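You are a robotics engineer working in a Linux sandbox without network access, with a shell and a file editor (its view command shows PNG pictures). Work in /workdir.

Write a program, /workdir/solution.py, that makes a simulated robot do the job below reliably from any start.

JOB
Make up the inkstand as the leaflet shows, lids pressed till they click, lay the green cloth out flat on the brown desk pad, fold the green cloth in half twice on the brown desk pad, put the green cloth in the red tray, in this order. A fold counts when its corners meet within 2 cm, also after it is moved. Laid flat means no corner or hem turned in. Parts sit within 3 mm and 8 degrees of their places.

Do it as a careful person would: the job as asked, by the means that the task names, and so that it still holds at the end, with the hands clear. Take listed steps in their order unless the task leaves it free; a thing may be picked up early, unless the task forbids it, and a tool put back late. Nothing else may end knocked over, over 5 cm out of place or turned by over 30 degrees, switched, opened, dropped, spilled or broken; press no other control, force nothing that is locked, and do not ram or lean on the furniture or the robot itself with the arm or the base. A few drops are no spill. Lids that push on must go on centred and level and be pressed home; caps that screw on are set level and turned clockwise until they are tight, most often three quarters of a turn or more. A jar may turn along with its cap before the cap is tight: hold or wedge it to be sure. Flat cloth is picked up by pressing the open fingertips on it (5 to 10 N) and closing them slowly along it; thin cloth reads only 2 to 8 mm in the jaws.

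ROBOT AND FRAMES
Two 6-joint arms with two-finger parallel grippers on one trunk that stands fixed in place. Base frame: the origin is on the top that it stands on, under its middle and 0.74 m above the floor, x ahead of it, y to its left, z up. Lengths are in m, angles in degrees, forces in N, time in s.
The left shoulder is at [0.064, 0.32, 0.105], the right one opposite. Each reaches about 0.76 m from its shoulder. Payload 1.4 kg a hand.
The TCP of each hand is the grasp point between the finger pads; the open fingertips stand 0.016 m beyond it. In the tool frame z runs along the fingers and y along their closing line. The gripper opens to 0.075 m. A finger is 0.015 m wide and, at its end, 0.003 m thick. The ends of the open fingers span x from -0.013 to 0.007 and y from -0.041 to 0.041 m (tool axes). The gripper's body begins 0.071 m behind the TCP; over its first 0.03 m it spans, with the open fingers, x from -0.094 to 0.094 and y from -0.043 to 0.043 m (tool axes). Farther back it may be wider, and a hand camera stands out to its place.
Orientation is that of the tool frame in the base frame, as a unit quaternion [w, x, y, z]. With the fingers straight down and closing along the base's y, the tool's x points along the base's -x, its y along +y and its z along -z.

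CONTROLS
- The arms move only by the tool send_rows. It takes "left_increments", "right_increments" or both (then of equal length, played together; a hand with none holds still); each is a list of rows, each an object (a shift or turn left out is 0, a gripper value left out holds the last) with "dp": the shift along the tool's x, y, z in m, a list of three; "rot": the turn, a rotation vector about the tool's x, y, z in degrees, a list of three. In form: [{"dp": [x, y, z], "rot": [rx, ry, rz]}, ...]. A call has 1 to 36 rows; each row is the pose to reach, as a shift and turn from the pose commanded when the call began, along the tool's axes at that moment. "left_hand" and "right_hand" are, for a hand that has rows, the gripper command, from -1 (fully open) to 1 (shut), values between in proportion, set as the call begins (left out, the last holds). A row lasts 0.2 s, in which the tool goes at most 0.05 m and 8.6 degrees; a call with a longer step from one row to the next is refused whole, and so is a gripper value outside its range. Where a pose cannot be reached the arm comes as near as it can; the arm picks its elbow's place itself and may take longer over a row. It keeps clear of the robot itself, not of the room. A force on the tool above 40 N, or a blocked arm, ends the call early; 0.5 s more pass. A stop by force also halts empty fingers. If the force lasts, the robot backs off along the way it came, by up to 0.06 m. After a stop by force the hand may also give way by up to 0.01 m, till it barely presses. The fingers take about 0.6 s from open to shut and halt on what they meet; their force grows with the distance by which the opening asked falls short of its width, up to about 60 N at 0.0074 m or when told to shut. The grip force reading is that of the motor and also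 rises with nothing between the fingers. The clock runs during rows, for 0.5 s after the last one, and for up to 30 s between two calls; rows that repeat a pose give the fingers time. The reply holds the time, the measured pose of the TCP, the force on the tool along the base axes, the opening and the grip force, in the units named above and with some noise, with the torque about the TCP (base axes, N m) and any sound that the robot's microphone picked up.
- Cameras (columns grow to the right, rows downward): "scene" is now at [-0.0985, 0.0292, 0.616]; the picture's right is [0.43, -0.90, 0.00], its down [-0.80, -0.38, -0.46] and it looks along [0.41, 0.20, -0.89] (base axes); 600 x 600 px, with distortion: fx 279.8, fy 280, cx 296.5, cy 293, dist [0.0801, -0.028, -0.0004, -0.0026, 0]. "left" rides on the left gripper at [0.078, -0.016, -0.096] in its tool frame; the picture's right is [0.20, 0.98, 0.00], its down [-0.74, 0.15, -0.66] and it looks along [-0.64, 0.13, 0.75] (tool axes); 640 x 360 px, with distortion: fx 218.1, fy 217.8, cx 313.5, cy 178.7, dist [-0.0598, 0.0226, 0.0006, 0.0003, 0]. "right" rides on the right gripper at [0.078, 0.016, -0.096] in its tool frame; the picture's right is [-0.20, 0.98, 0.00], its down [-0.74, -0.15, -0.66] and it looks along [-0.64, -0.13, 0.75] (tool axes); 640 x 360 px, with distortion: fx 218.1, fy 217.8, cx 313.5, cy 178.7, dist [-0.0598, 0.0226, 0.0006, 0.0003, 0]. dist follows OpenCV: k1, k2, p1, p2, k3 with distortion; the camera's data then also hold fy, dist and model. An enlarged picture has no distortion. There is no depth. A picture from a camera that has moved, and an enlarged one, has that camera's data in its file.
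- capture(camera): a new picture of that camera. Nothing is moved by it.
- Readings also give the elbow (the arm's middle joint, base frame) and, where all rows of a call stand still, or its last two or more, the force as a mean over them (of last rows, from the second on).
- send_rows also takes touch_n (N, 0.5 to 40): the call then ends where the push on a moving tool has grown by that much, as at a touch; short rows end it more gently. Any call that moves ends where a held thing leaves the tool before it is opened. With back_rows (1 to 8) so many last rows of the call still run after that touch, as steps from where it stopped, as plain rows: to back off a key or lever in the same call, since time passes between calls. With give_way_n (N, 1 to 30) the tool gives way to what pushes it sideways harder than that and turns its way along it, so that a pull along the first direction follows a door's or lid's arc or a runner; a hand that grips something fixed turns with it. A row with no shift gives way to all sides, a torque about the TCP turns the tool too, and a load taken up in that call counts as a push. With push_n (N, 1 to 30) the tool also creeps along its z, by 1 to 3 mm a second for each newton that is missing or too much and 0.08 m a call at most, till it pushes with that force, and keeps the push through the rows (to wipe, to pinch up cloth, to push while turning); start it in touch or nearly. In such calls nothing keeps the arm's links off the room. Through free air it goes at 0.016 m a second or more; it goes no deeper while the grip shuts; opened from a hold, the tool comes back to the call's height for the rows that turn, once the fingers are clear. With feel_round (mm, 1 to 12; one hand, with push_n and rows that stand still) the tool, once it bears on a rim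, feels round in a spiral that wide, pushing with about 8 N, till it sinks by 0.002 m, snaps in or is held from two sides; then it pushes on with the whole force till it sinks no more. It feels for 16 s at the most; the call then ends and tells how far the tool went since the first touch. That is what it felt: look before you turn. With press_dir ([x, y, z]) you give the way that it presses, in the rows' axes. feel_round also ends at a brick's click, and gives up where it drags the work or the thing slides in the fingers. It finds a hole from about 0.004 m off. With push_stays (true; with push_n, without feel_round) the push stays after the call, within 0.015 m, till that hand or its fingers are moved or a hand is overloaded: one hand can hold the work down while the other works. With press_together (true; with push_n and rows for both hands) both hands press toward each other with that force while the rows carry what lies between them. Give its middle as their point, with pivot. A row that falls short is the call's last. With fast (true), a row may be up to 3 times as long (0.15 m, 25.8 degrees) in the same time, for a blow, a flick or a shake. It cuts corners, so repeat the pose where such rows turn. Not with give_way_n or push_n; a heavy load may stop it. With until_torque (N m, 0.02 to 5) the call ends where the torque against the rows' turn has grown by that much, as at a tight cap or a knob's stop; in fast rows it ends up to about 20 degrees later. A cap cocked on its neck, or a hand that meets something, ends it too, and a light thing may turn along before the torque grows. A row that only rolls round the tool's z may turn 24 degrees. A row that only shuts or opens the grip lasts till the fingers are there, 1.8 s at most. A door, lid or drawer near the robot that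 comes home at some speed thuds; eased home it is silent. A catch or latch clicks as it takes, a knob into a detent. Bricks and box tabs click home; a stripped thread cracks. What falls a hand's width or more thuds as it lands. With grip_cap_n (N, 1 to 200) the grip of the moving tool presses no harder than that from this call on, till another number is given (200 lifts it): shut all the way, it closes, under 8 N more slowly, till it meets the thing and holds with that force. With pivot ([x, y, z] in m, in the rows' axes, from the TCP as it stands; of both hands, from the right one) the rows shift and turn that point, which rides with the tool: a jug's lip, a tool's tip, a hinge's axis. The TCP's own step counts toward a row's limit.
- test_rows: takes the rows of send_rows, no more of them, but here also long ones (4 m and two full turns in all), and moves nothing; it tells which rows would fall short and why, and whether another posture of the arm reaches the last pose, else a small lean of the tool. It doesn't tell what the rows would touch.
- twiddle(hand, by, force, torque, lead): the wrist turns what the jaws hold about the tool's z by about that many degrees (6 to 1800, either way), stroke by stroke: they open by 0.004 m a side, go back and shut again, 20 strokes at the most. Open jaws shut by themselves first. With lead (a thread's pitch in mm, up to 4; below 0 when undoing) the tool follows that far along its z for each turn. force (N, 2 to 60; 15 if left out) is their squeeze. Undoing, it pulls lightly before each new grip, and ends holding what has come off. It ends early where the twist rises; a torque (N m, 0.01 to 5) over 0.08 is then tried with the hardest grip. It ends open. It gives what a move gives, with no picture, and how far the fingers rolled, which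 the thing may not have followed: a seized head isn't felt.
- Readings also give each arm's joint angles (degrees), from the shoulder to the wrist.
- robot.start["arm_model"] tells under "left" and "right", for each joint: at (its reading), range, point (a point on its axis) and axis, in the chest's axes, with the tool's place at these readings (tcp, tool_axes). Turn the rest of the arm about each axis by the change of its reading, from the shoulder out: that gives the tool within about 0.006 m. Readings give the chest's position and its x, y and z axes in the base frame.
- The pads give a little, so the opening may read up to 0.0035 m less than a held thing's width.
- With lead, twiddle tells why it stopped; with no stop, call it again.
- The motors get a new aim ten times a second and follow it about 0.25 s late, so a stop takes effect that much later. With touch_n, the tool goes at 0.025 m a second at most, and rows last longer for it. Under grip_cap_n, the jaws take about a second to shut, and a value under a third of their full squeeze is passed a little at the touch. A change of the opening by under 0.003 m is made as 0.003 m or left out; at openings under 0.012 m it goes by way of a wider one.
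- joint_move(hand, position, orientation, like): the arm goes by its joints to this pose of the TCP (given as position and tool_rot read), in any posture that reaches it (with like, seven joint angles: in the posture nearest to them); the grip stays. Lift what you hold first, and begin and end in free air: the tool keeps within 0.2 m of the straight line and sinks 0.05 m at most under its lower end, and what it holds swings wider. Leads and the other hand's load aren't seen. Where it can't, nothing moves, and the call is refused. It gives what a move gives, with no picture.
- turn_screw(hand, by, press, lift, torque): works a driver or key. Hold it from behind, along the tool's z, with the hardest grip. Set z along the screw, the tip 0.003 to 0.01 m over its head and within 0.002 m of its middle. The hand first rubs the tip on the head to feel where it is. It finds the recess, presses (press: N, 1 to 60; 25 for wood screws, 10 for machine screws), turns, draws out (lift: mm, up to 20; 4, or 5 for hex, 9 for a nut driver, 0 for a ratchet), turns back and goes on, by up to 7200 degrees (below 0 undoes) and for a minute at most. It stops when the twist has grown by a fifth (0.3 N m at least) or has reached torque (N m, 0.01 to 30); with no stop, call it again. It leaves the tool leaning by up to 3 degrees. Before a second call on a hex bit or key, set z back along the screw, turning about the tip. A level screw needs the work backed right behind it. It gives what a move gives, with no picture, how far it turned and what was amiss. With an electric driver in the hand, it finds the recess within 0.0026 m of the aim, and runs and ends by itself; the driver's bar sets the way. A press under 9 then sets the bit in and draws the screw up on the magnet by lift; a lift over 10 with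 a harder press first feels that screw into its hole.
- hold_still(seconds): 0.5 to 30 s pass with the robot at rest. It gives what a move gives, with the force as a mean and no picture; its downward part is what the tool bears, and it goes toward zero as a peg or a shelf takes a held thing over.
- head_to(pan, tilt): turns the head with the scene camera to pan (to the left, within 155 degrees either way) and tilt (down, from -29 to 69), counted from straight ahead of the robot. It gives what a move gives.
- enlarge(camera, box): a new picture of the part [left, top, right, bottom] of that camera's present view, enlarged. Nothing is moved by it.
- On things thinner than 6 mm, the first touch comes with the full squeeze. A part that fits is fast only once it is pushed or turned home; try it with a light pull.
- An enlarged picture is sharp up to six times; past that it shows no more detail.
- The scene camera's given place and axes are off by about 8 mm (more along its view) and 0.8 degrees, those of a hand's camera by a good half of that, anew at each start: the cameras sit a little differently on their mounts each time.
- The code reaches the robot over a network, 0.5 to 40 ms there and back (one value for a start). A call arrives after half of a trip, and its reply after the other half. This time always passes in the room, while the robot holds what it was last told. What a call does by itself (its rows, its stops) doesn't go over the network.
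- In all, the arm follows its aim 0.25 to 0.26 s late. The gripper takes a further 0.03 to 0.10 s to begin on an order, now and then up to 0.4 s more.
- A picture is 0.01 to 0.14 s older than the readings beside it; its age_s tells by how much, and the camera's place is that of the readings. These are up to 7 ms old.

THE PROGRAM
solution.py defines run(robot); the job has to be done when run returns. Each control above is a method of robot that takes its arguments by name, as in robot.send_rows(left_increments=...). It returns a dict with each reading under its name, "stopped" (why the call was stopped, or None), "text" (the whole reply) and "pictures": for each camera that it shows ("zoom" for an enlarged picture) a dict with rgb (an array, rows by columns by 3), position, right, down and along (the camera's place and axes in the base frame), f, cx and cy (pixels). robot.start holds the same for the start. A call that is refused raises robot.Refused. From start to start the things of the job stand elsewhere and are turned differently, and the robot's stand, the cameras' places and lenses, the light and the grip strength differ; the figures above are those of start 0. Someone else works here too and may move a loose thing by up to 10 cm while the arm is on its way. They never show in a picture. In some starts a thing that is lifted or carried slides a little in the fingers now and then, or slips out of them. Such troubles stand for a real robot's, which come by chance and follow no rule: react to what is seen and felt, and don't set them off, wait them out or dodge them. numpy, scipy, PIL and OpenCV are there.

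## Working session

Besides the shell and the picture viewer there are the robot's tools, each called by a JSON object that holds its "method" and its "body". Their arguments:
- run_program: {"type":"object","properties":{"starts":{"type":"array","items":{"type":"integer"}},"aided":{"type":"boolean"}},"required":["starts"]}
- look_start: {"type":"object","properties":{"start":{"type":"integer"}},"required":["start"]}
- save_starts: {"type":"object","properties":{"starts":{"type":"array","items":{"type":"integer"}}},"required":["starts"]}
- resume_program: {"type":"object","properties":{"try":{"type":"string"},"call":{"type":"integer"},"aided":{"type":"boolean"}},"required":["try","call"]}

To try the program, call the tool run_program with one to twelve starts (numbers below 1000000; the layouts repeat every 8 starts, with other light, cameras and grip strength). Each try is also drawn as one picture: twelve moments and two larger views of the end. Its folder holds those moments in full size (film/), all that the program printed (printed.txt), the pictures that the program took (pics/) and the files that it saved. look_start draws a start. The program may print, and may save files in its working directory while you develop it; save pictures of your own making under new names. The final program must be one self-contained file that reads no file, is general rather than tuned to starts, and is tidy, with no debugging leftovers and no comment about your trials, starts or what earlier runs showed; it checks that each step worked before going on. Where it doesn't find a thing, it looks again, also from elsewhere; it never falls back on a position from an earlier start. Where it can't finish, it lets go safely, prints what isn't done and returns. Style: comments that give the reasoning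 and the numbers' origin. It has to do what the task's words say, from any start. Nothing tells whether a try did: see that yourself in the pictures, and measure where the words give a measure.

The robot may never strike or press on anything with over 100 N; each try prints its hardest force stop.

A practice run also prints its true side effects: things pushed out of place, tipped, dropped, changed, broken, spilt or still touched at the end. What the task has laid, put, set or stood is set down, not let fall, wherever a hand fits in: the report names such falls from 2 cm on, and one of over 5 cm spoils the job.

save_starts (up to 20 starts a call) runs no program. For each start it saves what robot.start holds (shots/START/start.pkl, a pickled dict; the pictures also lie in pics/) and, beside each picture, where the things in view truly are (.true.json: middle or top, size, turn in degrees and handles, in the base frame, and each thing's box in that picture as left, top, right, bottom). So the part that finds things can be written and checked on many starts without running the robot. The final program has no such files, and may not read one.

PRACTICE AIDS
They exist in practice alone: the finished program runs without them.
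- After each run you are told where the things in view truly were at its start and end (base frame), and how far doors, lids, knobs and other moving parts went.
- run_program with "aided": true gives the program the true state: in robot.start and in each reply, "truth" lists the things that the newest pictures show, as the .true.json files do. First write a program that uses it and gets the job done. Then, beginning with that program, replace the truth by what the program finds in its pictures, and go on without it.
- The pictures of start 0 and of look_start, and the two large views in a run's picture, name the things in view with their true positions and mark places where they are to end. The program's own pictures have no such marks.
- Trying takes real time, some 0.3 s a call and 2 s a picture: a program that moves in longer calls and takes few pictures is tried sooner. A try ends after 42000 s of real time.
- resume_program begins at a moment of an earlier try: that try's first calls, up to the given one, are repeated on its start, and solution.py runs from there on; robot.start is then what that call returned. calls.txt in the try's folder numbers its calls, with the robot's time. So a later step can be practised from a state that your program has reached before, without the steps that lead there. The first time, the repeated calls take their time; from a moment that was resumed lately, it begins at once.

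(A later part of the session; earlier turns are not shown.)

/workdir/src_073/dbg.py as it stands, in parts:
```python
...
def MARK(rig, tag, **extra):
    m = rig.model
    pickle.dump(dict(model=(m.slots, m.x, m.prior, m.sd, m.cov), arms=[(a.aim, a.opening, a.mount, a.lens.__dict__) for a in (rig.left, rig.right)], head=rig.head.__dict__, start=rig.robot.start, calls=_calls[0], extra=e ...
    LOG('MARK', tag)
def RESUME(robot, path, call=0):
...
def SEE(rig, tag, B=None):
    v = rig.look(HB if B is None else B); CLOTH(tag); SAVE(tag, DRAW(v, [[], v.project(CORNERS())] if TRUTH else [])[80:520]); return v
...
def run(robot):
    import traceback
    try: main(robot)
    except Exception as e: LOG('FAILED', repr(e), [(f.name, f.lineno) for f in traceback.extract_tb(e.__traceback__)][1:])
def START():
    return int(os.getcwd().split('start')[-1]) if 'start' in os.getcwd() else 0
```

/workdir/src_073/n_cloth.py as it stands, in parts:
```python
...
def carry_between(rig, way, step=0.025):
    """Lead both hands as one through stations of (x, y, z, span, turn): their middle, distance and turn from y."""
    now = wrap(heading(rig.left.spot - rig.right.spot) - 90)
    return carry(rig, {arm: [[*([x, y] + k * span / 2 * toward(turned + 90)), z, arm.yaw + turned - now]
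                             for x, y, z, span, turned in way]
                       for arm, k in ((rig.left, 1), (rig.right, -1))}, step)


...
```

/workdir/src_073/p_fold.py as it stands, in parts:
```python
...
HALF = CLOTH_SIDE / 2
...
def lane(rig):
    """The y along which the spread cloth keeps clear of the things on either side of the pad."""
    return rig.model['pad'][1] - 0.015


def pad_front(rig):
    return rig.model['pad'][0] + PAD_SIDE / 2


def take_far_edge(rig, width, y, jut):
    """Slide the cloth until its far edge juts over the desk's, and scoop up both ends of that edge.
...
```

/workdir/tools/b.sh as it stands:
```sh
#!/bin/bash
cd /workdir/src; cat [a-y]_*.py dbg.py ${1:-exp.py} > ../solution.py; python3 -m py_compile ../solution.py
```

```bash
cd /workdir && cat src/a_geo.py; cat tools/c.py tools/rows.py tools/ends.py tools/lib.py tools/mont.py
```

```text
import contextlib
import copy
import functools
import itertools
import re

import cv2
import numpy as np
from scipy import ndimage
from scipy.spatial.distance import cdist
from scipy.spatial.transform import Rotation


class Trouble(Exception):
    """A step has not gone as it should."""


# ---------------------------------------------------------------- geometry

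UP = np.array([0.0, 0.0, 1.0])


def rot(axis, degrees):
    c, s = np.cos(np.radians(degrees)), np.sin(np.radians(degrees))
    if axis == 'x':
        return np.array([[1, 0, 0], [0, c, -s], [0, s, c]])
    if axis == 'y':
        return np.array([[c, 0, s], [0, 1, 0], [-s, 0, c]])
    return np.array([[c, -s, 0], [s, c, 0], [0, 0, 1]])


def turn(vector):
    return Rotation.from_rotvec(np.array(vector, float), degrees=True).as_matrix()


def turn_of(R):
    return Rotation.from_matrix(R).as_rotvec(degrees=True)


def wrap(angle, period=360.0):
    return (angle + period / 2) % period - period / 2


def length(v):
    return np.linalg.norm(v, axis=-1)


def unit(v):
    return v / np.maximum(length(v), 1e-12)[..., None]


def heading(v):
    return float(np.degrees(np.arctan2(v[1], v[0])))


def toward(degrees):
    return np.array([np.cos(np.radians(degrees)), np.sin(np.radians(degrees))])


def at(xy, z):
    """Points of the desk's plane, raised to the height z."""
    xy = np.asarray(xy, float)[..., :2]
    return np.concatenate([xy, np.broadcast_to(z, xy.shape[:-1])[..., None]], -1)


def down(yaw, pitch=0.0, roll=0.0):
    """Fingers down, the hand's camera facing the heading yaw; pitch swings the tips that way."""
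    return rot('z', yaw) @ rot('y', -pitch) @ rot('x', roll) @ np.diag([-1.0, 1.0, -1.0])


def angles_of(R):
    """The yaw, pitch and roll that give this orientation."""
    return Rotation.from_matrix(R @ down(0)).as_euler('ZYX', degrees=True) * [1, -1, 1]


def pose_of(where):
    """The pose (p, R) of a place, which is (x, y, yaw) and may go on with z and tilts about x and y."""
    x, y, yaw, z, *tilts = np.r_[where, 0, 0, 0][:6]
    return np.array([x, y, z]), turn([*tilts, 0]) @ rot('z', yaw)


def placed(points, where):
    """Points given in a thing's own axes, for the thing standing at this place."""
    p, R = pose_of(where)
    return np.asarray(points, float) @ R.T + p


# -------------------------------------------------------------- kinematics

# Link sizes and ranges as robot.start['arm_model'] gives them; its third joint does not move.
FOOT = {'left': np.array([0.06, 0.30, 0.105]), 'right': np.array([0.06, -0.30, 0.105])}
SHOULDER_OUT, UPPER_ARM, FOREARM, WRIST = 0.02, 0.264, np.array([0.245, 0.0, 0.06]), 0.074
TCP_FROM_WRIST = np.array([0.044, 0.0, 0.1663])
RANGES = np.array([[-148, 173], [-88, 118], [2, 175], [-88, 88], [2, 178], [-118, 118]], float)
ELBOW_STRAIGHT = np.degrees(np.arctan2(FOREARM[2], FOREARM[0]))
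MIRROR = {'left': -1.0, 'right': 1.0}


def link_poses(side, q):
    """Poses (p, R) of the foot, upper arm, forearm, wrist and TCP at the joint angles q."""
    m, poses = MIRROR[side], [(FOOT[side], np.eye(3))]
    R = rot('z', m * q[0])
    p = FOOT[side] + R[:, 0] * SHOULDER_OUT
    for angle, link in ((q[1], [0, 0, UPPER_ARM]), (q[2] - 90, FOREARM), (q[3], [WRIST, 0, 0])):
        R = R @ rot('y', angle)
        poses.append((p, R))
        p = p + R @ link
    R = R @ rot('z', m * (90 - q[4])) @ rot('x', m * q[5]) @ rot('y', 90)
    return poses + [(p + R @ TCP_FROM_WRIST, R)]


def forward(side, q):
    return link_poses(side, q)[-1]


def inverse(side, p, R):
    """Joint angles (elbow up) for a pose of the TCP; too far out, the arm is just stretched."""
    m = MIRROR[side]
    wrist = p - R @ TCP_FROM_WRIST - FOOT[side]
    azimuth = heading(wrist)
    R = rot('z', -azimuth) @ R
    swing = np.degrees(np.arcsin(np.clip(R[1, 2], -1, 1)))
    pitch = wrap(heading([R[0, 2], -R[2, 2]]) - 90) + 90
    out = length(wrist[:2]) - SHOULDER_OUT - WRIST * np.cos(np.radians(pitch))
    up = wrist[2] + WRIST * np.sin(np.radians(pitch))
    span, fore = np.hypot(out, up), length(FOREARM)
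    bend = np.arccos(np.clip((span ** 2 - UPPER_ARM ** 2 - fore ** 2) / (2 * UPPER_ARM * fore), -1, 1))
    lift = np.arccos(np.clip((span ** 2 + UPPER_ARM ** 2 - fore ** 2) / (2 * UPPER_ARM * span), -1, 1))
    shoulder, elbow = np.degrees(np.arctan2(out, up) - lift), np.degrees(bend) + ELBOW_STRAIGHT
    roll = heading(((rot('y', pitch) @ rot('z', swing)).T @ R[:, 1])[1:])
    return np.array([m * azimuth, shoulder, elbow, pitch - shoulder - elbow + 90, 90 - m * swing, m * roll])


def chain(a, b, n):
    """A row of n balls (x, y, z, radius) from the ball a to the ball b."""
    return np.add(a, np.outer(np.arange(n) / max(n - 1, 1), np.subtract(b, a)))


def gap(balls, others):
    """The least distance between two sets of balls."""
    return (cdist(balls[:, :3], others[:, :3]) - balls[:, 3:] - others[:, 3]).min() if len(others) else 1.0


def carried(balls, pose):
    """Balls that are given in the tool's axes, for the tool in this pose."""
    return np.c_[balls[:, :3] @ pose[1].T + pose[0], balls[:, 3]]


@functools.lru_cache(None)
def hand_balls(side, opening):
    """Balls that fill the gripper and its camera, laid over their pictures from the head."""
    camera_y, jaw = MIRROR[side] * 0.016, opening / 2
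    balls = [chain([0.078, camera_y, -0.096, 0.020], [0.088, camera_y, -0.107, 0.015], 2),
             chain([0.055, camera_y, -0.108, 0.010], [0.0, 0.0, -0.135, 0.010], 4),
             chain([-0.044, 0, -0.115, 0.036], [-0.044, 0, -0.175, 0.042], 3)]
    for s in (-1, 1):
        balls += [chain([-0.005, s * 0.028, -0.086, 0.017], [-0.080, s * 0.028, -0.086, 0.017], 5),
                  chain([-0.083, s * 0.025, -0.057, 0.009], [-0.096, s * 0.035, -0.073, 0.010], 2),
                  chain([0.001, s * (jaw + 0.003), 0.004, 0.005], [-0.004, s * (jaw + 0.014), -0.055, 0.014], 6),
                  chain([-0.012, s * (jaw + 0.003), -0.016, 0.004], [-0.045, s * (jaw + 0.008), -0.062, 0.010], 4)]
    return np.concatenate(balls)


# Balls that fill the foot and the three links of an arm, each in its own axes. They are fitted
# to the poses at which test_rows finds that the robot would meet itself.
LINKS = [np.r_[chain([0, -0.075, -0.075, 0.043], [0, 0.075, -0.075, 0.043], 7),
               chain([0, 0, -0.085, 0.060], [0, 0, -0.025, 0.064], 3)],
         chain([0, 0, 0, 0.046], [0, 0, 0.268, 0.044], 9),
         np.r_[chain([0, 0, 0, 0.058], [0.020, 0, 0.050, 0.062], 2),
               chain([0.060, 0, 0.060, 0.040], [0.200, 0, 0.070, 0.044], 6)],
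         np.r_[chain([0, 0, 0, 0.050], [0.070, 0, 0, 0.033], 3),
               chain([0.065, -0.015, 0.070, 0.035], [0.065, 0.015, 0.070, 0.035], 2),
               chain([0.075, 0, 0.035, 0.034], [0.095, 0, 0.088, 0.018], 2)]]


def link_balls(side, p, R):
    """Balls that fill an arm: first its foot and upper arm, then its forearm and wrist."""
    balls = [carried(shape, pose) for shape, pose in zip(LINKS, link_poses(side, inverse(side, p, R)))]
    return np.concatenate(balls[:2]), np.concatenate(balls[2:])


# ----------------------------------------------------------- least squares

def jacobian(function, x, steps):
    base = function(x)
    return base, np.stack([(function(x + step) - base) / step.sum() for step in np.diag(steps)], -1)


def descend(misfit, x):
    """The nearest least-squares minimum of a function of some angles (degrees)."""
    for _ in range(25):
        r, J = jacobian(misfit, x, np.full(len(x), 0.2))
        step = -np.linalg.lstsq(J, r, rcond=None)[0]
        step *= min(1, 15 / max(length(step), 1e-9))
        step = min((step * share for share in (1, 0.4, 0.15, 0.05, 0)), key=lambda step: length(misfit(x + step)))
        x = x + step
        if length(step) < 0.1:
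            break
    return x


class Estimate:
    """Named groups of unknowns with priors, fitted to all observations by robust Gauss-Newton."""

    def __init__(self):
        self.slots, self.terms = {}, []
        self.x, self.prior, self.sd, self.cov = np.zeros(0), np.zeros(0), np.zeros(0), np.zeros((0, 0))

    def add(self, name, value, sd):
        old, sd = len(self.x), np.asarray(sd, float)
        value = np.broadcast_to(value, sd.shape)
        self.slots[name] = np.arange(old, old + len(sd))
        self.x, self.prior, self.sd = np.r_[self.x, value], np.r_[self.prior, value], np.r_[self.sd, sd]
        cov = np.diag(self.sd ** 2)
        cov[:old, :old] = self.cov
        self.cov = cov

    def __getitem__(self, name):
        return self.x[self.slots[name]]

    def index(self, names):
        return np.concatenate([self.slots[name] for name in names])

    def belief(self, names):
        i = self.index(names)
        return self.x[i], self.cov[np.ix_(i, i)]

    def observe(self, names, residual):
        """Take in one more observation; residual gives its misfit in standard deviations."""
        self.terms.append((self.index(names), residual))
        for _ in range(12):
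            H, g = np.diag(self.sd ** -2), (self.x - self.prior) * self.sd ** -2
            for i, term in self.terms:
                r, J = jacobian(term, self.x[i], self.sd[i] * 1e-3)
                weight = 1 / (1 + (r / max(1.5, 2 * np.median(np.abs(r)))) ** 2)
                H[np.ix_(i, i)] += J.T @ (J * weight[:, None])
                g[i] += J.T @ (r * weight)
            self.cov = np.linalg.inv(H)
            step = self.cov @ g
            self.x = self.x - step
            if np.abs(step / self.sd).max() < 0.01:
                break


"""c.py run_start from to [exclude]: compact log"""
import sys, re
a, b = int(sys.argv[2]), int(sys.argv[3]); last = None
for l in open('/workdir/runs/%s/log.txt' % sys.argv[1]):
    m = re.match(r'\[(\d+) (\d+)s\] (.*)', l)
    if not m or not a <= int(m[1]) <= b or re.search('fit [0-9]|MARK|option' + ('|' + sys.argv[4] if len(sys.argv) > 4 else ''), l): continue
    t = m[3]
    if t.startswith('CLOTH'):
        c = re.search(r'\[\[.*\]\]', t)
        if c[0] == last: continue
        last = c[0]; t = t[6:c.start()] + ' '.join('(%d,%d,%d)' % tuple(round(1000 * v) for v in p) for p in eval(c[0])) + t[c.end():].replace(' {}', '')
    print(m[1], t[:230])
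"""rows.py run pattern scale [x0 y0 x1 y1]: one row of debug pictures per start"""
import sys, glob, re
from PIL import Image, ImageDraw
run, pat, sc = sys.argv[1], sys.argv[2], float(sys.argv[3]); box = tuple(map(int, sys.argv[4:8])) or None
rows = [(d, [f for f in sorted(glob.glob(d + '/d*.jpg')) if re.search(pat, f)]) for d in sorted(glob.glob('/workdir/runs/%s*' % run))]
def load(f):
    im = Image.open(f); im = im.crop(box) if box else im
    return im.resize((int(im.width * sc), int(im.height * sc)), Image.LANCZOS)
ims = [[(load(f), d.split('start')[-1] + ':' + f.split('/')[-1][1:-4]) for f in fs] for d, fs in rows if fs]
w = max(i.width for r in ims for i, _ in r); h = max(i.height for r in ims for i, _ in r)
W = Image.new('RGB', (w * max(map(len, ims)), h * len(ims))); D = ImageDraw.Draw(W)
for y, r in enumerate(ims):
    for x, (i, t) in enumerate(r): W.paste(i, (x * w, y * h)); D.text((x * w + 2, y * h + 2), t, fill=(255, 255, 255))
W.save('/workdir/pics/m.png'); print(W.size)
import glob,re,ast,sys,numpy as np
for f in sorted(sum((glob.glob('/workdir/runs/%s_*/log.txt'%r) for r in sys.argv[1:]),[])):
    C=None; last=None
    for l in open(f):
        if ' pad [' in l: brink=float(l.split(']')[2].split()[0])
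        m=re.search(r'CLOTH.*?(\[\[.*?\]\])',l)
        if m: C=np.array(ast.literal_eval(m.group(1)))
        m=re.search(r'ends \[(.*?)\]',l)
        if m:
            e=np.array(m.group(1).split(),float).reshape(2,2); last=''
            for p in e:
                near=C[np.linalg.norm(C[:,:2]-p,axis=1)<0.06]
                last+=' | seen %3.0f true %s'%((p[0]-brink)*1000,' '.join('(%.0f,%.0f,%.0f)'%tuple((c-[brink,p[1],0])*1000) for c in near))
        if '] scoop' in l: print(f.split('/')[-2],'%.3f'%brink,l.strip()[:40],last)
import glob, os, pickle, json, sys
os.makedirs('/tmp/w', exist_ok=True); os.chdir('/tmp/w')
for f in sorted(glob.glob('/workdir/src/[a-y]_*.py')) + ['/workdir/src/dbg.py']:
    exec(compile(open(f).read(), f, 'exec'))
def loadpic(path):
    d = json.load(open(path[:-4] + '.json')); d['rgb'] = np.array(Image.open(path).convert('RGB')); return d
class Fake:
    Refused = Exception
    def __init__(s, start): s.start = start
def offline(mark):
    d = pickle.load(open('/workdir/runs/' + mark, 'rb')); rig = Rig(Fake(d['start'])); m = rig.model
    m.slots, m.x, m.prior, m.sd, m.cov = d['model']; rig.head.__dict__ = d['head']
    for a, s in zip((rig.left, rig.right), d['arms']):
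        a.aim, a.opening, a.mount, a.lens.__dict__ = s; a.read = a.aim
    return rig, d['extra']
def show(ims, cols, name='m'):
    h = max(i.shape[0] for i in ims); w = max(i.shape[1] for i in ims); rows = -(-len(ims) // cols)
    W = np.zeros((h * rows, w * cols, 3), np.uint8)
    for k, i in enumerate(ims):
        i = np.clip(i, 0, 255); i = np.dstack([i] * 3) if i.ndim == 2 else i
        W[k // cols * h:k // cols * h + i.shape[0], k % cols * w:k % cols * w + i.shape[1]] = i
    Image.fromarray(W).save('/workdir/pics/%s.png' % name)
def replayed(run, mark, back=0):
    """rig + Patch from the last head zoom taken before the mark"""
    rig, _ = offline('%s/mark_%s.pkl' % (run, mark)); d = pickle.load(open('/workdir/runs/%s/mark_%s.pkl' % (run, mark), 'rb')); rig.__dict__.update(d['more'])
    return rig, d
def patch_from(rig, path, z=0.002):
    rig.look = lambda *a: rig.adopt(View(loadpic(path)))
    return Patch(rig, z)
def patch_jpg(f):
    im = np.zeros(CLOTH_PLAN.xy.shape[:2] + (3,), np.float32); im[...] = (170, 120, 80)
    im[::-1, ::-1][30:480, 70:620] = np.array(Image.open(f))
    marks = grown((im[..., 2] > im[..., 1] + 15) | (im[..., 1] > 175), 2)
    rgb = cv2.inpaint(im.astype(np.uint8), marks.astype(np.uint8), 2, cv2.INPAINT_TELEA).astype(np.float32)
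    m = ndimage.binary_opening(rgb[..., 1] > 1.03 * rgb[..., 0] + 2, iterations=1); m = ndimage.binary_fill_holes(ndimage.binary_closing(largest(m, m), iterations=2))
    P = Patch.__new__(Patch); P.trace(m, rgb[..., 1]); P.rgb = rgb; return P
class Ghost:
    """kinematic stand-in for the robot"""
    Refused = Exception
    def __init__(s, rig): s.rig, s.start, s.t, s.least = rig, rig.robot.start, 0, 9; s.pose = {a.side: a.aim for a in rig.arms}
    def reply(s):
        r = dict(text='', stopped=None)
        for k, (p, R) in s.pose.items():
            r[k + '_position'], r[k + '_tool_rot'], r[k + '_width'], r[k + '_ft_force'] = p, np.roll(Rotation.from_matrix(R).as_quat(), 1), 0.002, [0, 0, 0]
        return r
    def hold_still(s, **k): return s.reply()
    def send_rows(s, **kw):
        start = dict(s.pose); n = max(len(kw.get(k + '_increments', [])) for k in start); s.t += 0.5 + 0.2 * n
        for i in range(n):
            for k, (p, R) in start.items():
                if k + '_increments' in kw: r = kw[k + '_increments'][i]; s.pose[k] = (p + R @ r['dp'], R @ turn(r['rot']))
            P = [Posture(a, a.truly(s.pose[a.side])) for a in s.rig.arms]
            v = np.r_[P[0].room, P[1].room, P[0].apart(P[1])]
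            if v.min() < s.least:
                import traceback; s.least = v.min(); s.where = ([x.name for x in traceback.extract_stack()][2:-2], i, n, int(v.argmin()))
        return s.reply()
def ghostly(run):
    global SHOWP, SEE, HANDS, SAVE
    rig, d = replayed(run, 'cal'); rig.robot = Ghost(rig); rig.look = lambda *a: None
    SHOWP = SEE = SAVE = lambda *a: None; HANDS = lambda rig: np.zeros((2, 2))
    return rig
import sys
from PIL import Image, ImageDraw
# usage: mont.py out cols scale files...
out,cols,scale=sys.argv[1],int(sys.argv[2]),float(sys.argv[3])
ims=[Image.open(f).convert('RGB') for f in sys.argv[4:]]
ims=[i.resize((int(i.width*scale),int(i.height*scale)),Image.LANCZOS) for i in ims]
w=max(i.width for i in ims);h=max(i.height for i in ims)
rows=(len(ims)+cols-1)//cols
W=Image.new('RGB',(w*cols,h*rows))
for k,i in enumerate(ims):
    ImageDraw.Draw(i).text((3,3),sys.argv[4+k].split('/')[-1],fill=(255,0,255))
    W.paste(i,((k%cols)*w,(k//cols)*h))
W.save(out)
```

```bash
cd /workdir && python3 tools/ends.py 073; python3 tools/rows.py 073 scoop 0.5; ls runs/073_start16 | tr '\n' ' '
```

```text
073_start16 0.447 [180 293s] scoop [0.0015, 0.0018]  | seen  13 true (11,1,5) | seen   5 true (9,5,-2)
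073_start16 0.447 [258 437s] scoop [0.0018, 0.0018]  | seen  14 true (12,2,6) | seen   7 true (11,6,-2)
073_start16 0.447 [317 548s] scoop [0.0021, 0.0021]  | seen  19 true  | seen   7 true (17,-20,3) (12,5,-3)
073_start16 0.447 [363 622s] scoop [0.0024, 0.0024]  | seen  26 true  | seen  13 true (12,-23,6) (11,4,4) (18,2,-2) (-3,-9,0)
073_start17 0.439 [211 336s] scoop [0.0007, 0.0016]  | seen  13 true (10,43,2) | seen   5 true (18,4,-3)
073_start17 0.439 [270 443s] scoop [0.0018, 0.0018]  | seen   9 true (24,-1,-6) | seen   5 true (21,5,-6)
073_start17 0.439 [348 586s] scoop [0.0016, 0.0016]  | seen   6 true (20,-1,-4) | seen   3 true (20,2,-5)
073_start17 0.439 [420 718s] scoop [0.0022, 0.0023]  | seen  21 true  | seen   3 true (37,-6,-14) (31,1,-16)
073_start17 0.439 [466 792s] scoop [0.0032, 0.0034]  | seen  17 true  | seen  11 true (26,3,-4) (10,10,-1) (22,-7,1) (13,-3,1)
073_start18 0.443 [298 514s] scoop [0.0014, 0.0014]  | seen   9 true (17,-3,-2) | seen  10 true (10,-2,6)
073_start18 0.443 [376 655s] scoop [0.0014, 0.0014]  | seen  10 true (20,-2,-3) | seen   5 true (12,-1,0)
073_start18 0.443 [434 762s] scoop [0.0019, 0.0023]  | seen  20 true  | seen  10 true (21,-1,-4) (24,-17,-3)
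073_start18 0.443 [480 838s] scoop [0.0026, 0.0026]  | seen  16 true  | seen  15 true (3,15,-1) (28,1,-5) (29,-6,-4) (33,-26,-9)
073_start19 0.456 [190 297s] scoop [0.0019, 0.0015]  | seen  12 true (5,-1,1) | seen   8 true (3,6,-3)
073_start19 0.456 [268 440s] scoop [0.0015, 0.0015]  | seen  10 true (6,-0,0) | seen   3 true (-2,4,-2)
073_start19 0.456 [326 548s] scoop [0.0019, 0.0022]  | seen  19 true  | seen  15 true (8,11,-6) (7,2,2)
073_start19 0.456 [372 622s] scoop [0.0033, 0.0033]  | seen   9 true  | seen   3 true (7,-10,-3) (7,-4,-5) (-2,4,-2) (3,-15,4)
073_start20 0.445 [175 279s] scoop [0.0019, 0.0019]  | seen  17 true (20,-0,1) | seen   5 true (15,3,-5)
073_start20 0.445 [253 421s] scoop [0.0015, 0.0015]  | seen  12 true (18,0,-1) | seen   5 true (11,3,-3)
073_start20 0.445 [311 532s] scoop [0.0023, 0.0023]  | seen  17 true  | seen  13 true (16,7,-6) (17,2,0)
073_start20 0.445 [357 606s] scoop [0.0034, 0.0034]  | seen  18 true  | seen  17 true (16,6,0) (21,2,1) (20,8,-7) (34,-21,-20)
073_start21 0.446 [147 228s] scoop [0.0018, 0.002]  | seen  14 true (15,-4,2) | seen   4 true (9,-31,-1)
073_start21 0.446 [264 449s] scoop [0.0016, 0.0016]  | seen  10 true (14,-6,-2) | seen  12 true (14,-16,-3)
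073_start21 0.446 [323 554s] scoop [0.0016, 0.0014]  | seen   3 true (21,-2,-31) | seen  12 true (13,2,-1)
073_start21 0.446 [401 696s] scoop [0.0016, 0.0014]  | seen  10 true (13,-5,-2) | seen   9 true (11,-4,3)
073_start22 0.449 [284 472s] scoop [0.0017, 0.002]  | seen   9 true (14,-7,-4) | seen   2 true (10,-10,-28)
073_start22 0.449 [343 578s] scoop [0.0017, 0.002]  | seen   4 true (19,-9,-15) | seen   2 true (4,-9,-27)
(2250, 2100)
calls.txt d001_pad.jpg d002_learn.jpg d003_learn.jpg d004_learn.jpg d005_learn.jpg d006_learn.jpg d007_learn.jpg d008_learn.jpg d009_learn.jpg d010_learn.jpg d011_learn.jpg d012_learn.jpg d013_learn.jpg d014_p.jpg d015_p.jpg d016_q.jpg d017_p.jpg d018_q.jpg d019_p.jpg d020_q.jpg d021_p.jpg d022_q.jpg d023_taut.jpg d024_p.jpg d025_p.jpg d026_p.jpg d027_scoop.jpg d028_hang.jpg d029_p.jpg d030_second.jpg d031_flat.jpg d032_p.jpg d033_second.jpg d034_flat.jpg d035_p.jpg d036_p.jpg d037_scoop.jpg d038_held.jpg d039_half.jpg d040_p.jpg d041_p.jpg d042_p.jpg d043_scoop.jpg d044_held.jpg d045_half.jpg d046_p.jpg d047_p.jpg d048_p.jpg d049_scoop.jpg d050_p.jpg film film.png log.txt mark_cal.pkl mark_flat.pkl mark_fold1.pkl mark_fold2.pkl mark_spread108.pkl mark_spread149.pkl mark_spread203.pkl mark_spread222.pkl mark_spread52.pkl mark_spread61.pkl mark_spread77.pkl mark_spread93.pkl mark_turned.pkl pics printed.txt solution.py 
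```

```bash
cd /workdir && for s in 16 17 18 19 20; do echo == $s; n=$(grep 'MARK fold1' runs/073_start$s/log.txt | sed 's/^\[\([0-9]*\).*/\1/'); python3 tools/c.py 073_start$s $n 999 'slide|ends' | cut -c1-170; done; python3 - <<'E'
import glob,subprocess
fs=[]
for s in (16,17,18,19,20):
    f=sorted(glob.glob('/workdir/runs/073_start%d/d*.jpg'%s)); fs+=[x for x in f[-11:] if 'scoop' not in x and x not in (f[-4],)]
subprocess.run(['python3','tools/mont.py','pics/m.png','8','0.45']+fs)
E
```

```text
== 16
273 40 p area 0.52 (408,66,11) (432,77,5) (385,382,1) (371,372,5) 0.52 0.017
273 oblong off [11.  3.  0. -2.] blunt [1. 4. 4. 2.] ragged 6 skew 0.0 [0.3342 0.2112]
288 41 p area 0.54 (436,222,10) (430,246,4) (118,243,1) (123,227,4) 0.51 0.016
302 42 p area 0.53 (464,209,3) (459,234,-3) (147,247,1) (152,230,4) 0.53 0.017
317 scoop [0.0021, 0.0021]
319 44 held area 0.52 (463,206,10) (457,224,25) (153,245,1) (158,228,4) 0.5 0.029
319 lead 0.005671832260144949 [0.4549 0.1501 0.0011]
323 45 half area 0.30 (298,204,70) (291,223,87) (395,241,5) (375,228,1) 0.32 0.087
323 half [0.3963 0.0885 0.3963 0.2388]
325 down (391,215,15) (384,234,31) (397,241,5) (377,228,1) 0.27 0.035
332 46 p area 0.27 (395,206,10) (394,234,7) (403,232,1) (381,221,1) 0.27 0.029
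332 oblong off [19.  1. -0. -1.] blunt [1. 3. 2. 2.] ragged 15 skew -1.6 [0.3182 0.1586]
332 SPREAD fold2 29 [[2, -17, 5], [1, 11, 2], [10, 9, -4], [-12, -2, -4]] [0.393 0.223 0.005] 0.029
348 48 p area 0.27 (459,202,6) (458,229,4) (465,227,-2) (444,216,0) 0.28 0.029
363 scoop [0.0024, 0.0024]
365 tray [ 0.232 -0.14  -1.   ] 0.838761568069458 [0.235, -0.137, 0.011]
374 50 p area 0.29 (293,-93,14) (301,-69,12) (305,-69,7) (228,-171,6) 0.29 0.037
374 SPREAD end 128 [[11, 8, 4], [19, 32, 2], [23, 32, -3], [-54, -70, -4]] [ 0.282 -0.1    0.01 ] 0.037
== 17
363 47 p area 0.52 (390,368,1) (389,362,2) (396,49,1) (405,56,1) 0.51 0.014
363 oblong off [10.  1.  5. -1.] blunt [3. 2. 5. 1.] ragged 3 skew 2.0 [0.3119 0.2074]
377 48 p area 0.52 (117,243,1) (122,242,2) (437,240,1) (432,248,1) 0.5 0.014
391 49 p area 0.51 (152,244,1) (157,243,2) (468,221,-9) (463,229,-12) 0.51 0.013
405 50 p area 0.50 (161,248,1) (167,247,2) (476,225,-14) (470,232,-16) 0.51 0.013
420 scoop [0.0022, 0.0023]
422 52 held area 0.50 (168,246,1) (173,245,2) (477,218,22) (471,222,25) 0.49 0.027
422 lead 0.021417133408412947 [0.4448 0.1561 0.003 ]
426 53 half area 0.25 (386,228,1) (369,237,1) (313,211,74) (310,214,76) 0.26 0.083
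426 half [0.3837 0.0923 0.3766 0.2259]
428 down (395,228,1) (378,237,1) (383,210,23) (380,213,25) 0.24 0.034
435 54 p area 0.25 (396,225,1) (380,234,1) (386,212,5) (381,219,4) 0.25 0.034
435 oblong off [ 3. -9.  7. -1.] blunt [4. 5. 1. 8.] ragged 7 skew 2.4 [0.3103 0.1531]
435 SPREAD fold2 23 [[10, 3, -2], [-6, 12, -2], [0, -11, 2], [-5, -4, 1]] [0.386 0.222 0.003] 0.034
451 56 p area 0.25 (465,231,-4) (449,238,-1) (461,221,1) (452,225,1) 0.26 0.031
466 scoop [0.0032, 0.0034]
468 tray [ 0.252 -0.156  5.   ] 0.8446106314659119 [0.264, -0.156, 0.011]
477 58 p area 0.26 (334,-71,6) (321,-66,6) (329,-82,8) (319,-78,8) 0.26 0.028
477 SPREAD end 18 [[8, 3, -1], [-5, 8, -1], [3, -8, 1], [-7, -4, 1]] [ 0.326 -0.074  0.007] 0.028
== 18
391 45 p area 0.52 (377,345,15) (384,353,1) (404,47,1) (389,40,1) 0.51 0.016
391 oblong off [9. 1. 6. 0.] blunt [ 3.  3. 10.  1.] ragged 9 skew 2.5 [0.3128 0.1961]
405 46 p area 0.52 (124,238,14) (118,245,1) (428,245,1) (432,231,1) 0.5 0.016
419 47 p area 0.51 (158,235,13) (151,242,1) (464,229,-4) (467,213,-3) 0.51 0.015
434 scoop [0.0019, 0.0023]
436 49 held area 0.51 (159,235,13) (152,242,1) (461,222,20) (469,205,8) 0.5 0.028
436 lead 0.00897891662705197 [0.4487 0.1555 0.0021]
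440 50 half area 0.27 (362,252,1) (387,233,9) (299,220,81) (309,201,68) 0.28 0.085
440 half [0.3949 0.1013 0.3877 0.2346]
442 down (368,251,1) (392,234,11) (387,223,28) (397,205,14) 0.27 0.035
449 51 p area 0.27 (368,251,1) (393,235,4) (390,228,5) (399,207,5) 0.27 0.025
449 oblong off [-1.  3. 23.  2.] blunt [ 2.  2. 16. 18.] ragged 16 skew -0.8 [0.3185 0.1593]
449 SPREAD fold2 54 [[-20, 21, -3], [6, 5, 0], [3, -2, 1], [12, -23, 1]] [0.388 0.23  0.004] 0.025
465 53 p area 0.24 (446,247,-1) (471,232,-5) (472,226,-4) (476,206,-9) 0.26 0.026
480 scoop [0.0026, 0.0026]
482 tray [  0.268  -0.124 -21.   ] 0.8090413212776184 [0.275, -0.128, 0.011]
491 55 p area 0.26 (352,-57,9) (374,-77,13) (375,-90,10) (369,-108,10) 0.27 0.029
491 SPREAD end 54 [[-16, 26, -2], [7, 6, 2], [8, -7, -1], [2, -25, -1]] [ 0.368 -0.083  0.01 ] 0.029
== 19
283 37 p area 0.52 (405,24,1) (414,339,3) (405,337,14) (398,26,5) 0.51 0.014
283 oblong off [11.  1.  4.  2.] blunt [2. 2. 1. 1.] ragged 4 skew 0.4 [0.3409 0.1845]
297 38 p area 0.52 (439,246,1) (122,244,3) (120,237,5) (435,239,6) 0.51 0.013
311 39 p area 0.52 (464,232,-6) (147,230,3) (146,223,5) (463,223,2) 0.53 0.013
326 scoop [0.0019, 0.0022]
328 41 held area 0.51 (459,223,27) (147,230,3) (146,223,5) (458,218,25) 0.51 0.028
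328 lead 0.009899212102688015 [0.4616 0.1531 0.0041]
332 42 half area 0.26 (299,221,83) (385,236,1) (374,244,1) (297,217,81) 0.26 0.083
332 half [0.412  0.0878 0.392  0.2336]
334 down (377,226,31) (386,238,1) (375,246,1) (376,221,29) 0.26 0.031
341 43 p area 0.26 (381,232,2) (387,237,1) (377,243,1) (379,227,9) 0.26 0.018
341 oblong off [ 3.  9.  9. -7.] blunt [2. 4. 1. 7.] ragged 5 skew -1.2 [0.3251 0.1538]
341 SPREAD fold2 18 [[0, -3, -1], [6, 2, -2], [-4, 8, -2], [-2, -8, 6]] [0.381 0.235 0.003] 0.018
357 45 p area 0.26 (463,226,-3) (463,232,-5) (454,240,-2) (459,221,4) 0.27 0.016
372 scoop [0.0033, 0.0033]
374 tray [ 0.252 -0.132 -7.   ] 0.8234134912490845 [0.245, -0.132, 0.011]
383 47 p area 0.26 (332,-69,8) (334,-64,6) (326,-58,6) (324,-69,9) 0.26 0.018
383 SPREAD end 13 [[3, -4, 1], [5, 1, -1], [-3, 7, -1], [-5, -4, 2]] [ 0.329 -0.065  0.007] 0.018
== 20
268 37 p area 0.52 (400,39,2) (395,41,3) (384,349,2) (394,349,1) 0.51 0.012
268 oblong off [ 9.  3.  4. -1.] blunt [1. 3. 2. 3.] ragged 4 skew -0.4 [0.3157 0.1917]
282 38 p area 0.52 (425,246,1) (423,243,3) (115,242,2) (115,251,1) 0.51 0.012
296 39 p area 0.51 (461,231,-6) (462,226,0) (151,229,2) (151,238,1) 0.51 0.012
311 scoop [0.0023, 0.0023]
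313 41 held area 0.50 (459,220,23) (460,217,21) (151,229,2) (151,238,1) 0.5 0.026
313 lead 0.00987920732799824 [0.4514 0.1525 0.0024]
317 42 half area 0.31 (296,220,82) (296,217,80) (369,228,1) (392,202,1) 0.31 0.082
317 half [0.3855 0.0889 0.365  0.2263]
319 down (359,218,30) (360,215,28) (369,229,1) (392,203,1) 0.27 0.033
326 43 p area 0.27 (362,226,4) (365,221,5) (369,229,1) (392,203,1) 0.27 0.026
326 oblong off [7. 7. 7. 2.] blunt [ 2.  3.  2. 20.] ragged 16 skew -3.3 [0.3075 0.1439]
326 SPREAD fold2 38 [[-10, 6, 1], [-7, 1, 2], [-3, 9, -2], [20, -17, -2]] [0.372 0.22  0.003] 0.026
342 45 p area 0.25 (461,225,0) (466,221,1) (465,227,-7) (479,198,-20) 0.27 0.025
357 scoop [0.0034, 0.0034]
359 tray [ 0.284 -0.12   7.   ] 0.8363229036331177 [0.287, -0.12, 0.011]
368 47 p area 0.27 (351,-39,8) (354,-41,10) (354,-35,6) (379,-65,6) 0.27 0.027
368 SPREAD end 39 [[-9, 6, 1], [-6, 4, 3], [-6, 10, -1], [20, -20, -1]] [ 0.36  -0.045  0.008] 0.027
```

View /workdir/pics/m.png

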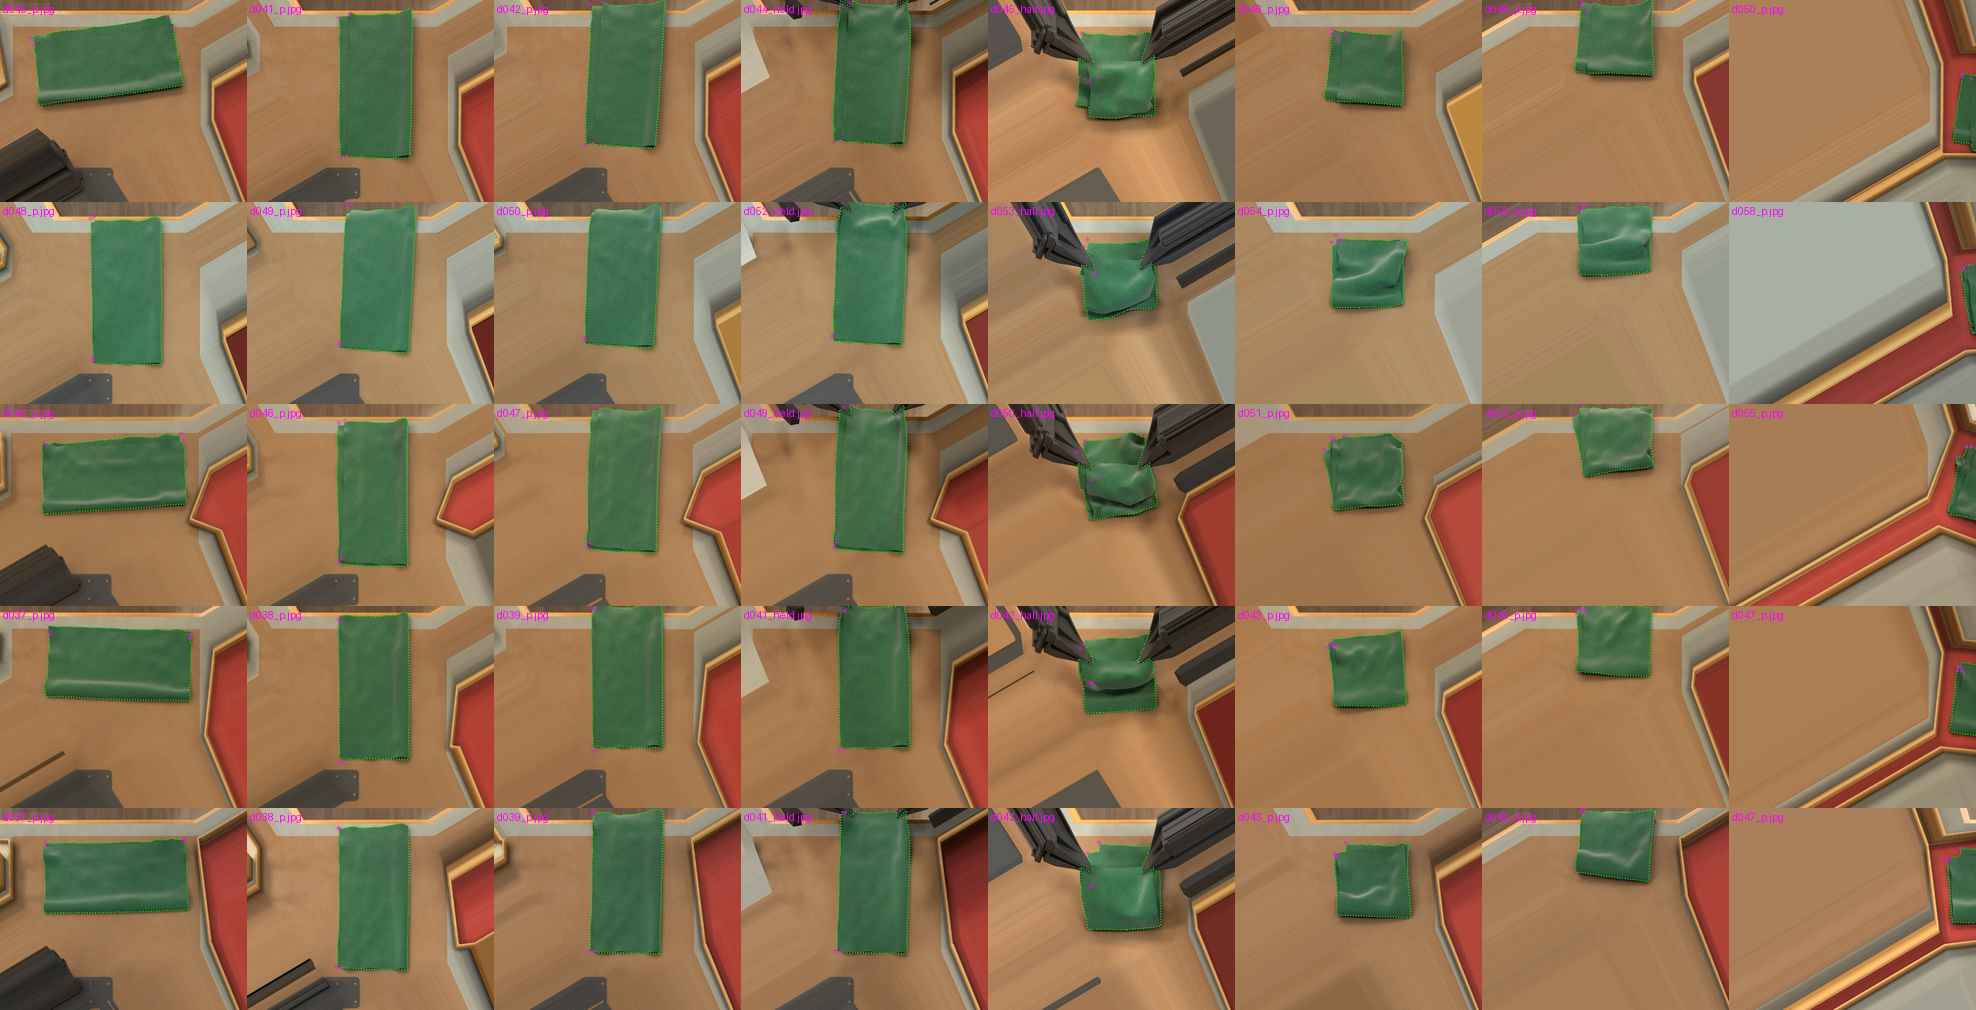

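```bash
cd /workdir && grep -H 'MARK turned' runs/073_start*/log.txt
cat > src/exp_drape.txt <<'E'
def main(robot):
    rig, _ = RESUME(robot, '/workdir/runs/073_start%d/mark_turned.pkl' % START())
    y = lane(rig) - 0.05
    (span, inset), front, b = take_far_edge(rig, HALF, y, 0.021), pad_front(rig) - 0.01, rig.brink
    MARK(rig, 'scooped', span=span, inset=inset)
    def go(tag, way, step=0.025):
        for x, z in way:
            carry_between(rig, [(x, y, z, span, 0)], step)
            SEE(rig, '%s %d,%d' % (tag, x * 1000, z * 1000), np.array([[0.25, 0.27, 0], [0.5, 0.05, 0], [0.45, 0.15, 0.2]]))
    go('up', [(b, 0.05), (b - 0.03, 0.20), (b - 0.01, 0.26), (b + 0.012, 0.31), (b + 0.03, 0.29), (b + 0.02, 0.25)])
    go('v0', [(b - 0.02, 0.25), (b - 0.06, 0.25), (front - 0.058, 0.25), (front - 0.14, 0.16), (front - 0.11, 0.06)], 0.015)
    go('up', [(b - 0.06, 0.25), (b + 0.03, 0.32)])
    go('v1', [(b + 0.03, 0.15), (b - 0.05, 0.15), (b - 0.12, 0.15), (b - 0.2, 0.16), (front - 0.11, 0.06)], 0.015)
    go('up', [(b - 0.06, 0.25), (b - 0.03, 0.32)])
    go('v2', [(b - 0.07, 0.285), (b - 0.11, 0.25), (front - 0.14, 0.16), (front - 0.11, 0.06)], 0.015)
E
tools/b.sh exp_drape.txt
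```

```text
runs/073_start16/log.txt:[284 495s] MARK turned
runs/073_start17/log.txt:[373 641s] MARK turned
runs/073_start18/log.txt:[401 709s] MARK turned
runs/073_start19/log.txt:[293 496s] MARK turned
runs/073_start20/log.txt:[278 479s] MARK turned
runs/073_start21/log.txt:[425 750s] MARK turned
```

{"method": "resume_program", "body": {"try": "073_start20", "call": 278, "aided": true}}

```text
start 20: the program ran to its end; ended at 589 s after 82 calls; force stops 0; side effects: signing cloth is still touched; picture: runs/074_start20/film.png
truly, at the start (base frame, m): inkstand base middle [0.097, 0.565, 0.015], turned 79.0 degrees; inkwell middle [0.264, 0.61, 0.027], turned 95.0 degrees; pen socket middle [0.358, 0.501, 0.022], turned 90.0 degrees; desk pen middle [0.336, 0.45, 0.066], turned 90.0 degrees; inkwell middle [0.336, 0.61, 0.027], turned 86.0 degrees; pen socket middle [0.242, 0.501, 0.022], turned 90.0 degrees; desk pen middle [0.264, 0.45, 0.066], turned 90.0 degrees; sand shaker middle [0.3, 0.501, 0.028], turned 90.0 degrees; inkwell lid middle [0.336, 0.55, 0.015], turned 90.0 degrees; inkwell lid middle [0.264, 0.55, 0.015], turned 90.0 degrees; green cloth middle [0.185, 0.217, 0.025], its own corners [[0.276, 0.157, 0.006], [0.256, 0.236, 0.001], [0.128, 0.3, 0.001], [0.152, 0.144, 0.001]], 18% lying open; brown desk pad top [0.2, 0.215, 0.0], turned 90.0 degrees; red tray inside top [0.287, -0.12, 0.005], turned 97.0 degrees; red tray middle [0.287, -0.12, 0.011], turned 97.0 degrees; inkstand leaflet middle [-0.144, 0.504, 0.133], turned 88.0 degrees; inkstand parts tray middle [0.3, 0.535, 0.019], turned 90.0 degrees
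truly, at the end (base frame, m): inkstand base middle [0.097, 0.565, 0.015], turned 79.0 degrees; inkwell middle [0.264, 0.61, 0.027], turned 95.0 degrees; pen socket middle [0.358, 0.501, 0.022], turned 90.0 degrees; desk pen middle [0.336, 0.45, 0.066], turned 90.0 degrees; inkwell middle [0.336, 0.61, 0.027], turned 86.0 degrees; pen socket middle [0.242, 0.501, 0.022], turned 90.0 degrees; desk pen middle [0.264, 0.45, 0.066], turned 90.0 degrees; sand shaker middle [0.3, 0.501, 0.028], turned 90.0 degrees; inkwell lid middle [0.336, 0.55, 0.015], turned 90.0 degrees; inkwell lid middle [0.264, 0.55, 0.015], turned 90.0 degrees; green cloth middle [0.254, 0.152, 0.02], its own corners [[0.287, 0.222, 0.09], [0.288, 0.22, 0.089], [0.325, 0.233, 0.001], [0.364, 0.196, 0.001]], 29% lying open; brown desk pad top [0.2, 0.215, 0.0], turned 90.0 degrees; red tray inside top [0.287, -0.12, 0.005], turned 97.0 degrees; red tray middle [0.287, -0.12, 0.011], turned 97.0 degrees; inkstand parts tray middle [0.3, 0.535, 0.019], turned 90.0 degrees
```

```bash
cd /workdir; python3 tools/c.py 074_start20 0 999 | cut -c1-150
```

```text
283 1 p area 0.52 (425,246,1) (423,243,3) (115,242,2) (115,251,1) 0.51 0.012
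283 ends [0.4304 0.0924 0.4225 0.2431]
293    slide [ 1.  2. -1.] [-0. -0.  3.] | [-2.  6.  3.] [-9. -2.  5.] [array([22.,  9.]), array([ -1., -19.])]
297 2 p area 0.51 (459,231,-4) (458,227,1) (147,226,2) (147,234,1) 0.51 0.012
297 ends [0.4603 0.0746 0.4543 0.2254]
312 scoop [0.0019, 0.0023]
314 up 444,50 (445,221,71) (446,218,69) (154,225,2) (154,234,1) 0.47 0.071
316 up 414,200 (419,222,225) (421,220,224) (267,227,1) (272,230,1) 0.26 0.225
318 up 434,260 (436,223,286) (437,220,284) (367,231,1) (408,221,1) 0.15 0.286
320 up 456,310 (455,224,334) (457,221,333) (418,228,43) (441,203,28) 0.11 0.334
322 up 474,290 (473,223,314) (475,221,313) (432,228,23) (463,202,8) 0.11 0.314
324 up 464,250 (466,223,274) (467,220,273) (437,225,1) (469,191,-29) 0.09 0.274
326 v0 424,250 (428,223,275) (430,220,273) (433,226,1) (460,193,-24) 0.11 0.275
328 v0 384,250 (388,223,277) (390,221,275) (387,229,1) (427,201,1) 0.12 0.277
330 v0 340,250 (341,223,280) (342,220,279) (348,233,1) (378,210,1) 0.13 0.28
332 v0 258,160 (263,222,194) (264,220,193) (353,238,1) (383,209,1) 0.24 0.194
334 v0 288,60 (289,222,91) (289,219,90) (353,238,1) (383,209,1) 0.29 0.091
336 up 384,250 (386,223,279) (388,221,278) (351,235,1) (385,205,1) 0.11 0.279
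338 up 474,320 (474,222,341) (476,220,340) (442,226,49) (463,195,35) 0.1 0.341
340 v1 474,150 (480,222,173) (481,219,171) (456,223,-116) (476,197,-130) 0.08 0.173
342 v1 394,150 (398,221,176) (399,218,174) (455,229,-95) (467,204,-110) 0.17 0.176
344 v1 324,150 (328,222,178) (329,219,177) (464,233,-52) (475,209,-67) 0.28 0.178
346 v1 244,160 (250,222,194) (251,220,192) (382,241,1) (401,217,1) 0.29 0.194
348 v1 288,60 (287,222,90) (288,219,88) (382,241,1) (401,218,1) 0.32 0.09
350 up 384,250 (386,223,278) (388,221,276) (375,233,1) (399,206,1) 0.1 0.278
352 up 414,320 (414,223,345) (416,221,344) (409,220,54) (408,202,39) 0.09 0.345
354 v2 374,285 (375,225,312) (377,222,311) (369,218,21) (373,200,7) 0.09 0.312
356 v2 334,250 (336,224,280) (338,222,278) (324,232,1) (367,197,1) 0.11 0.28
358 v2 258,160 (263,223,193) (264,220,192) (325,233,1) (364,196,1) 0.23 0.193
360 v2 288,60 (287,222,90) (288,220,89) (325,233,1) (364,196,1) 0.29 0.09
```

```bash
cd /workdir; python3 tools/mont.py pics/m.png 8 0.42 $(ls runs/074_start20/d*.jpg | grep -v scoop | tail -24)
```

```text
(no output)
```

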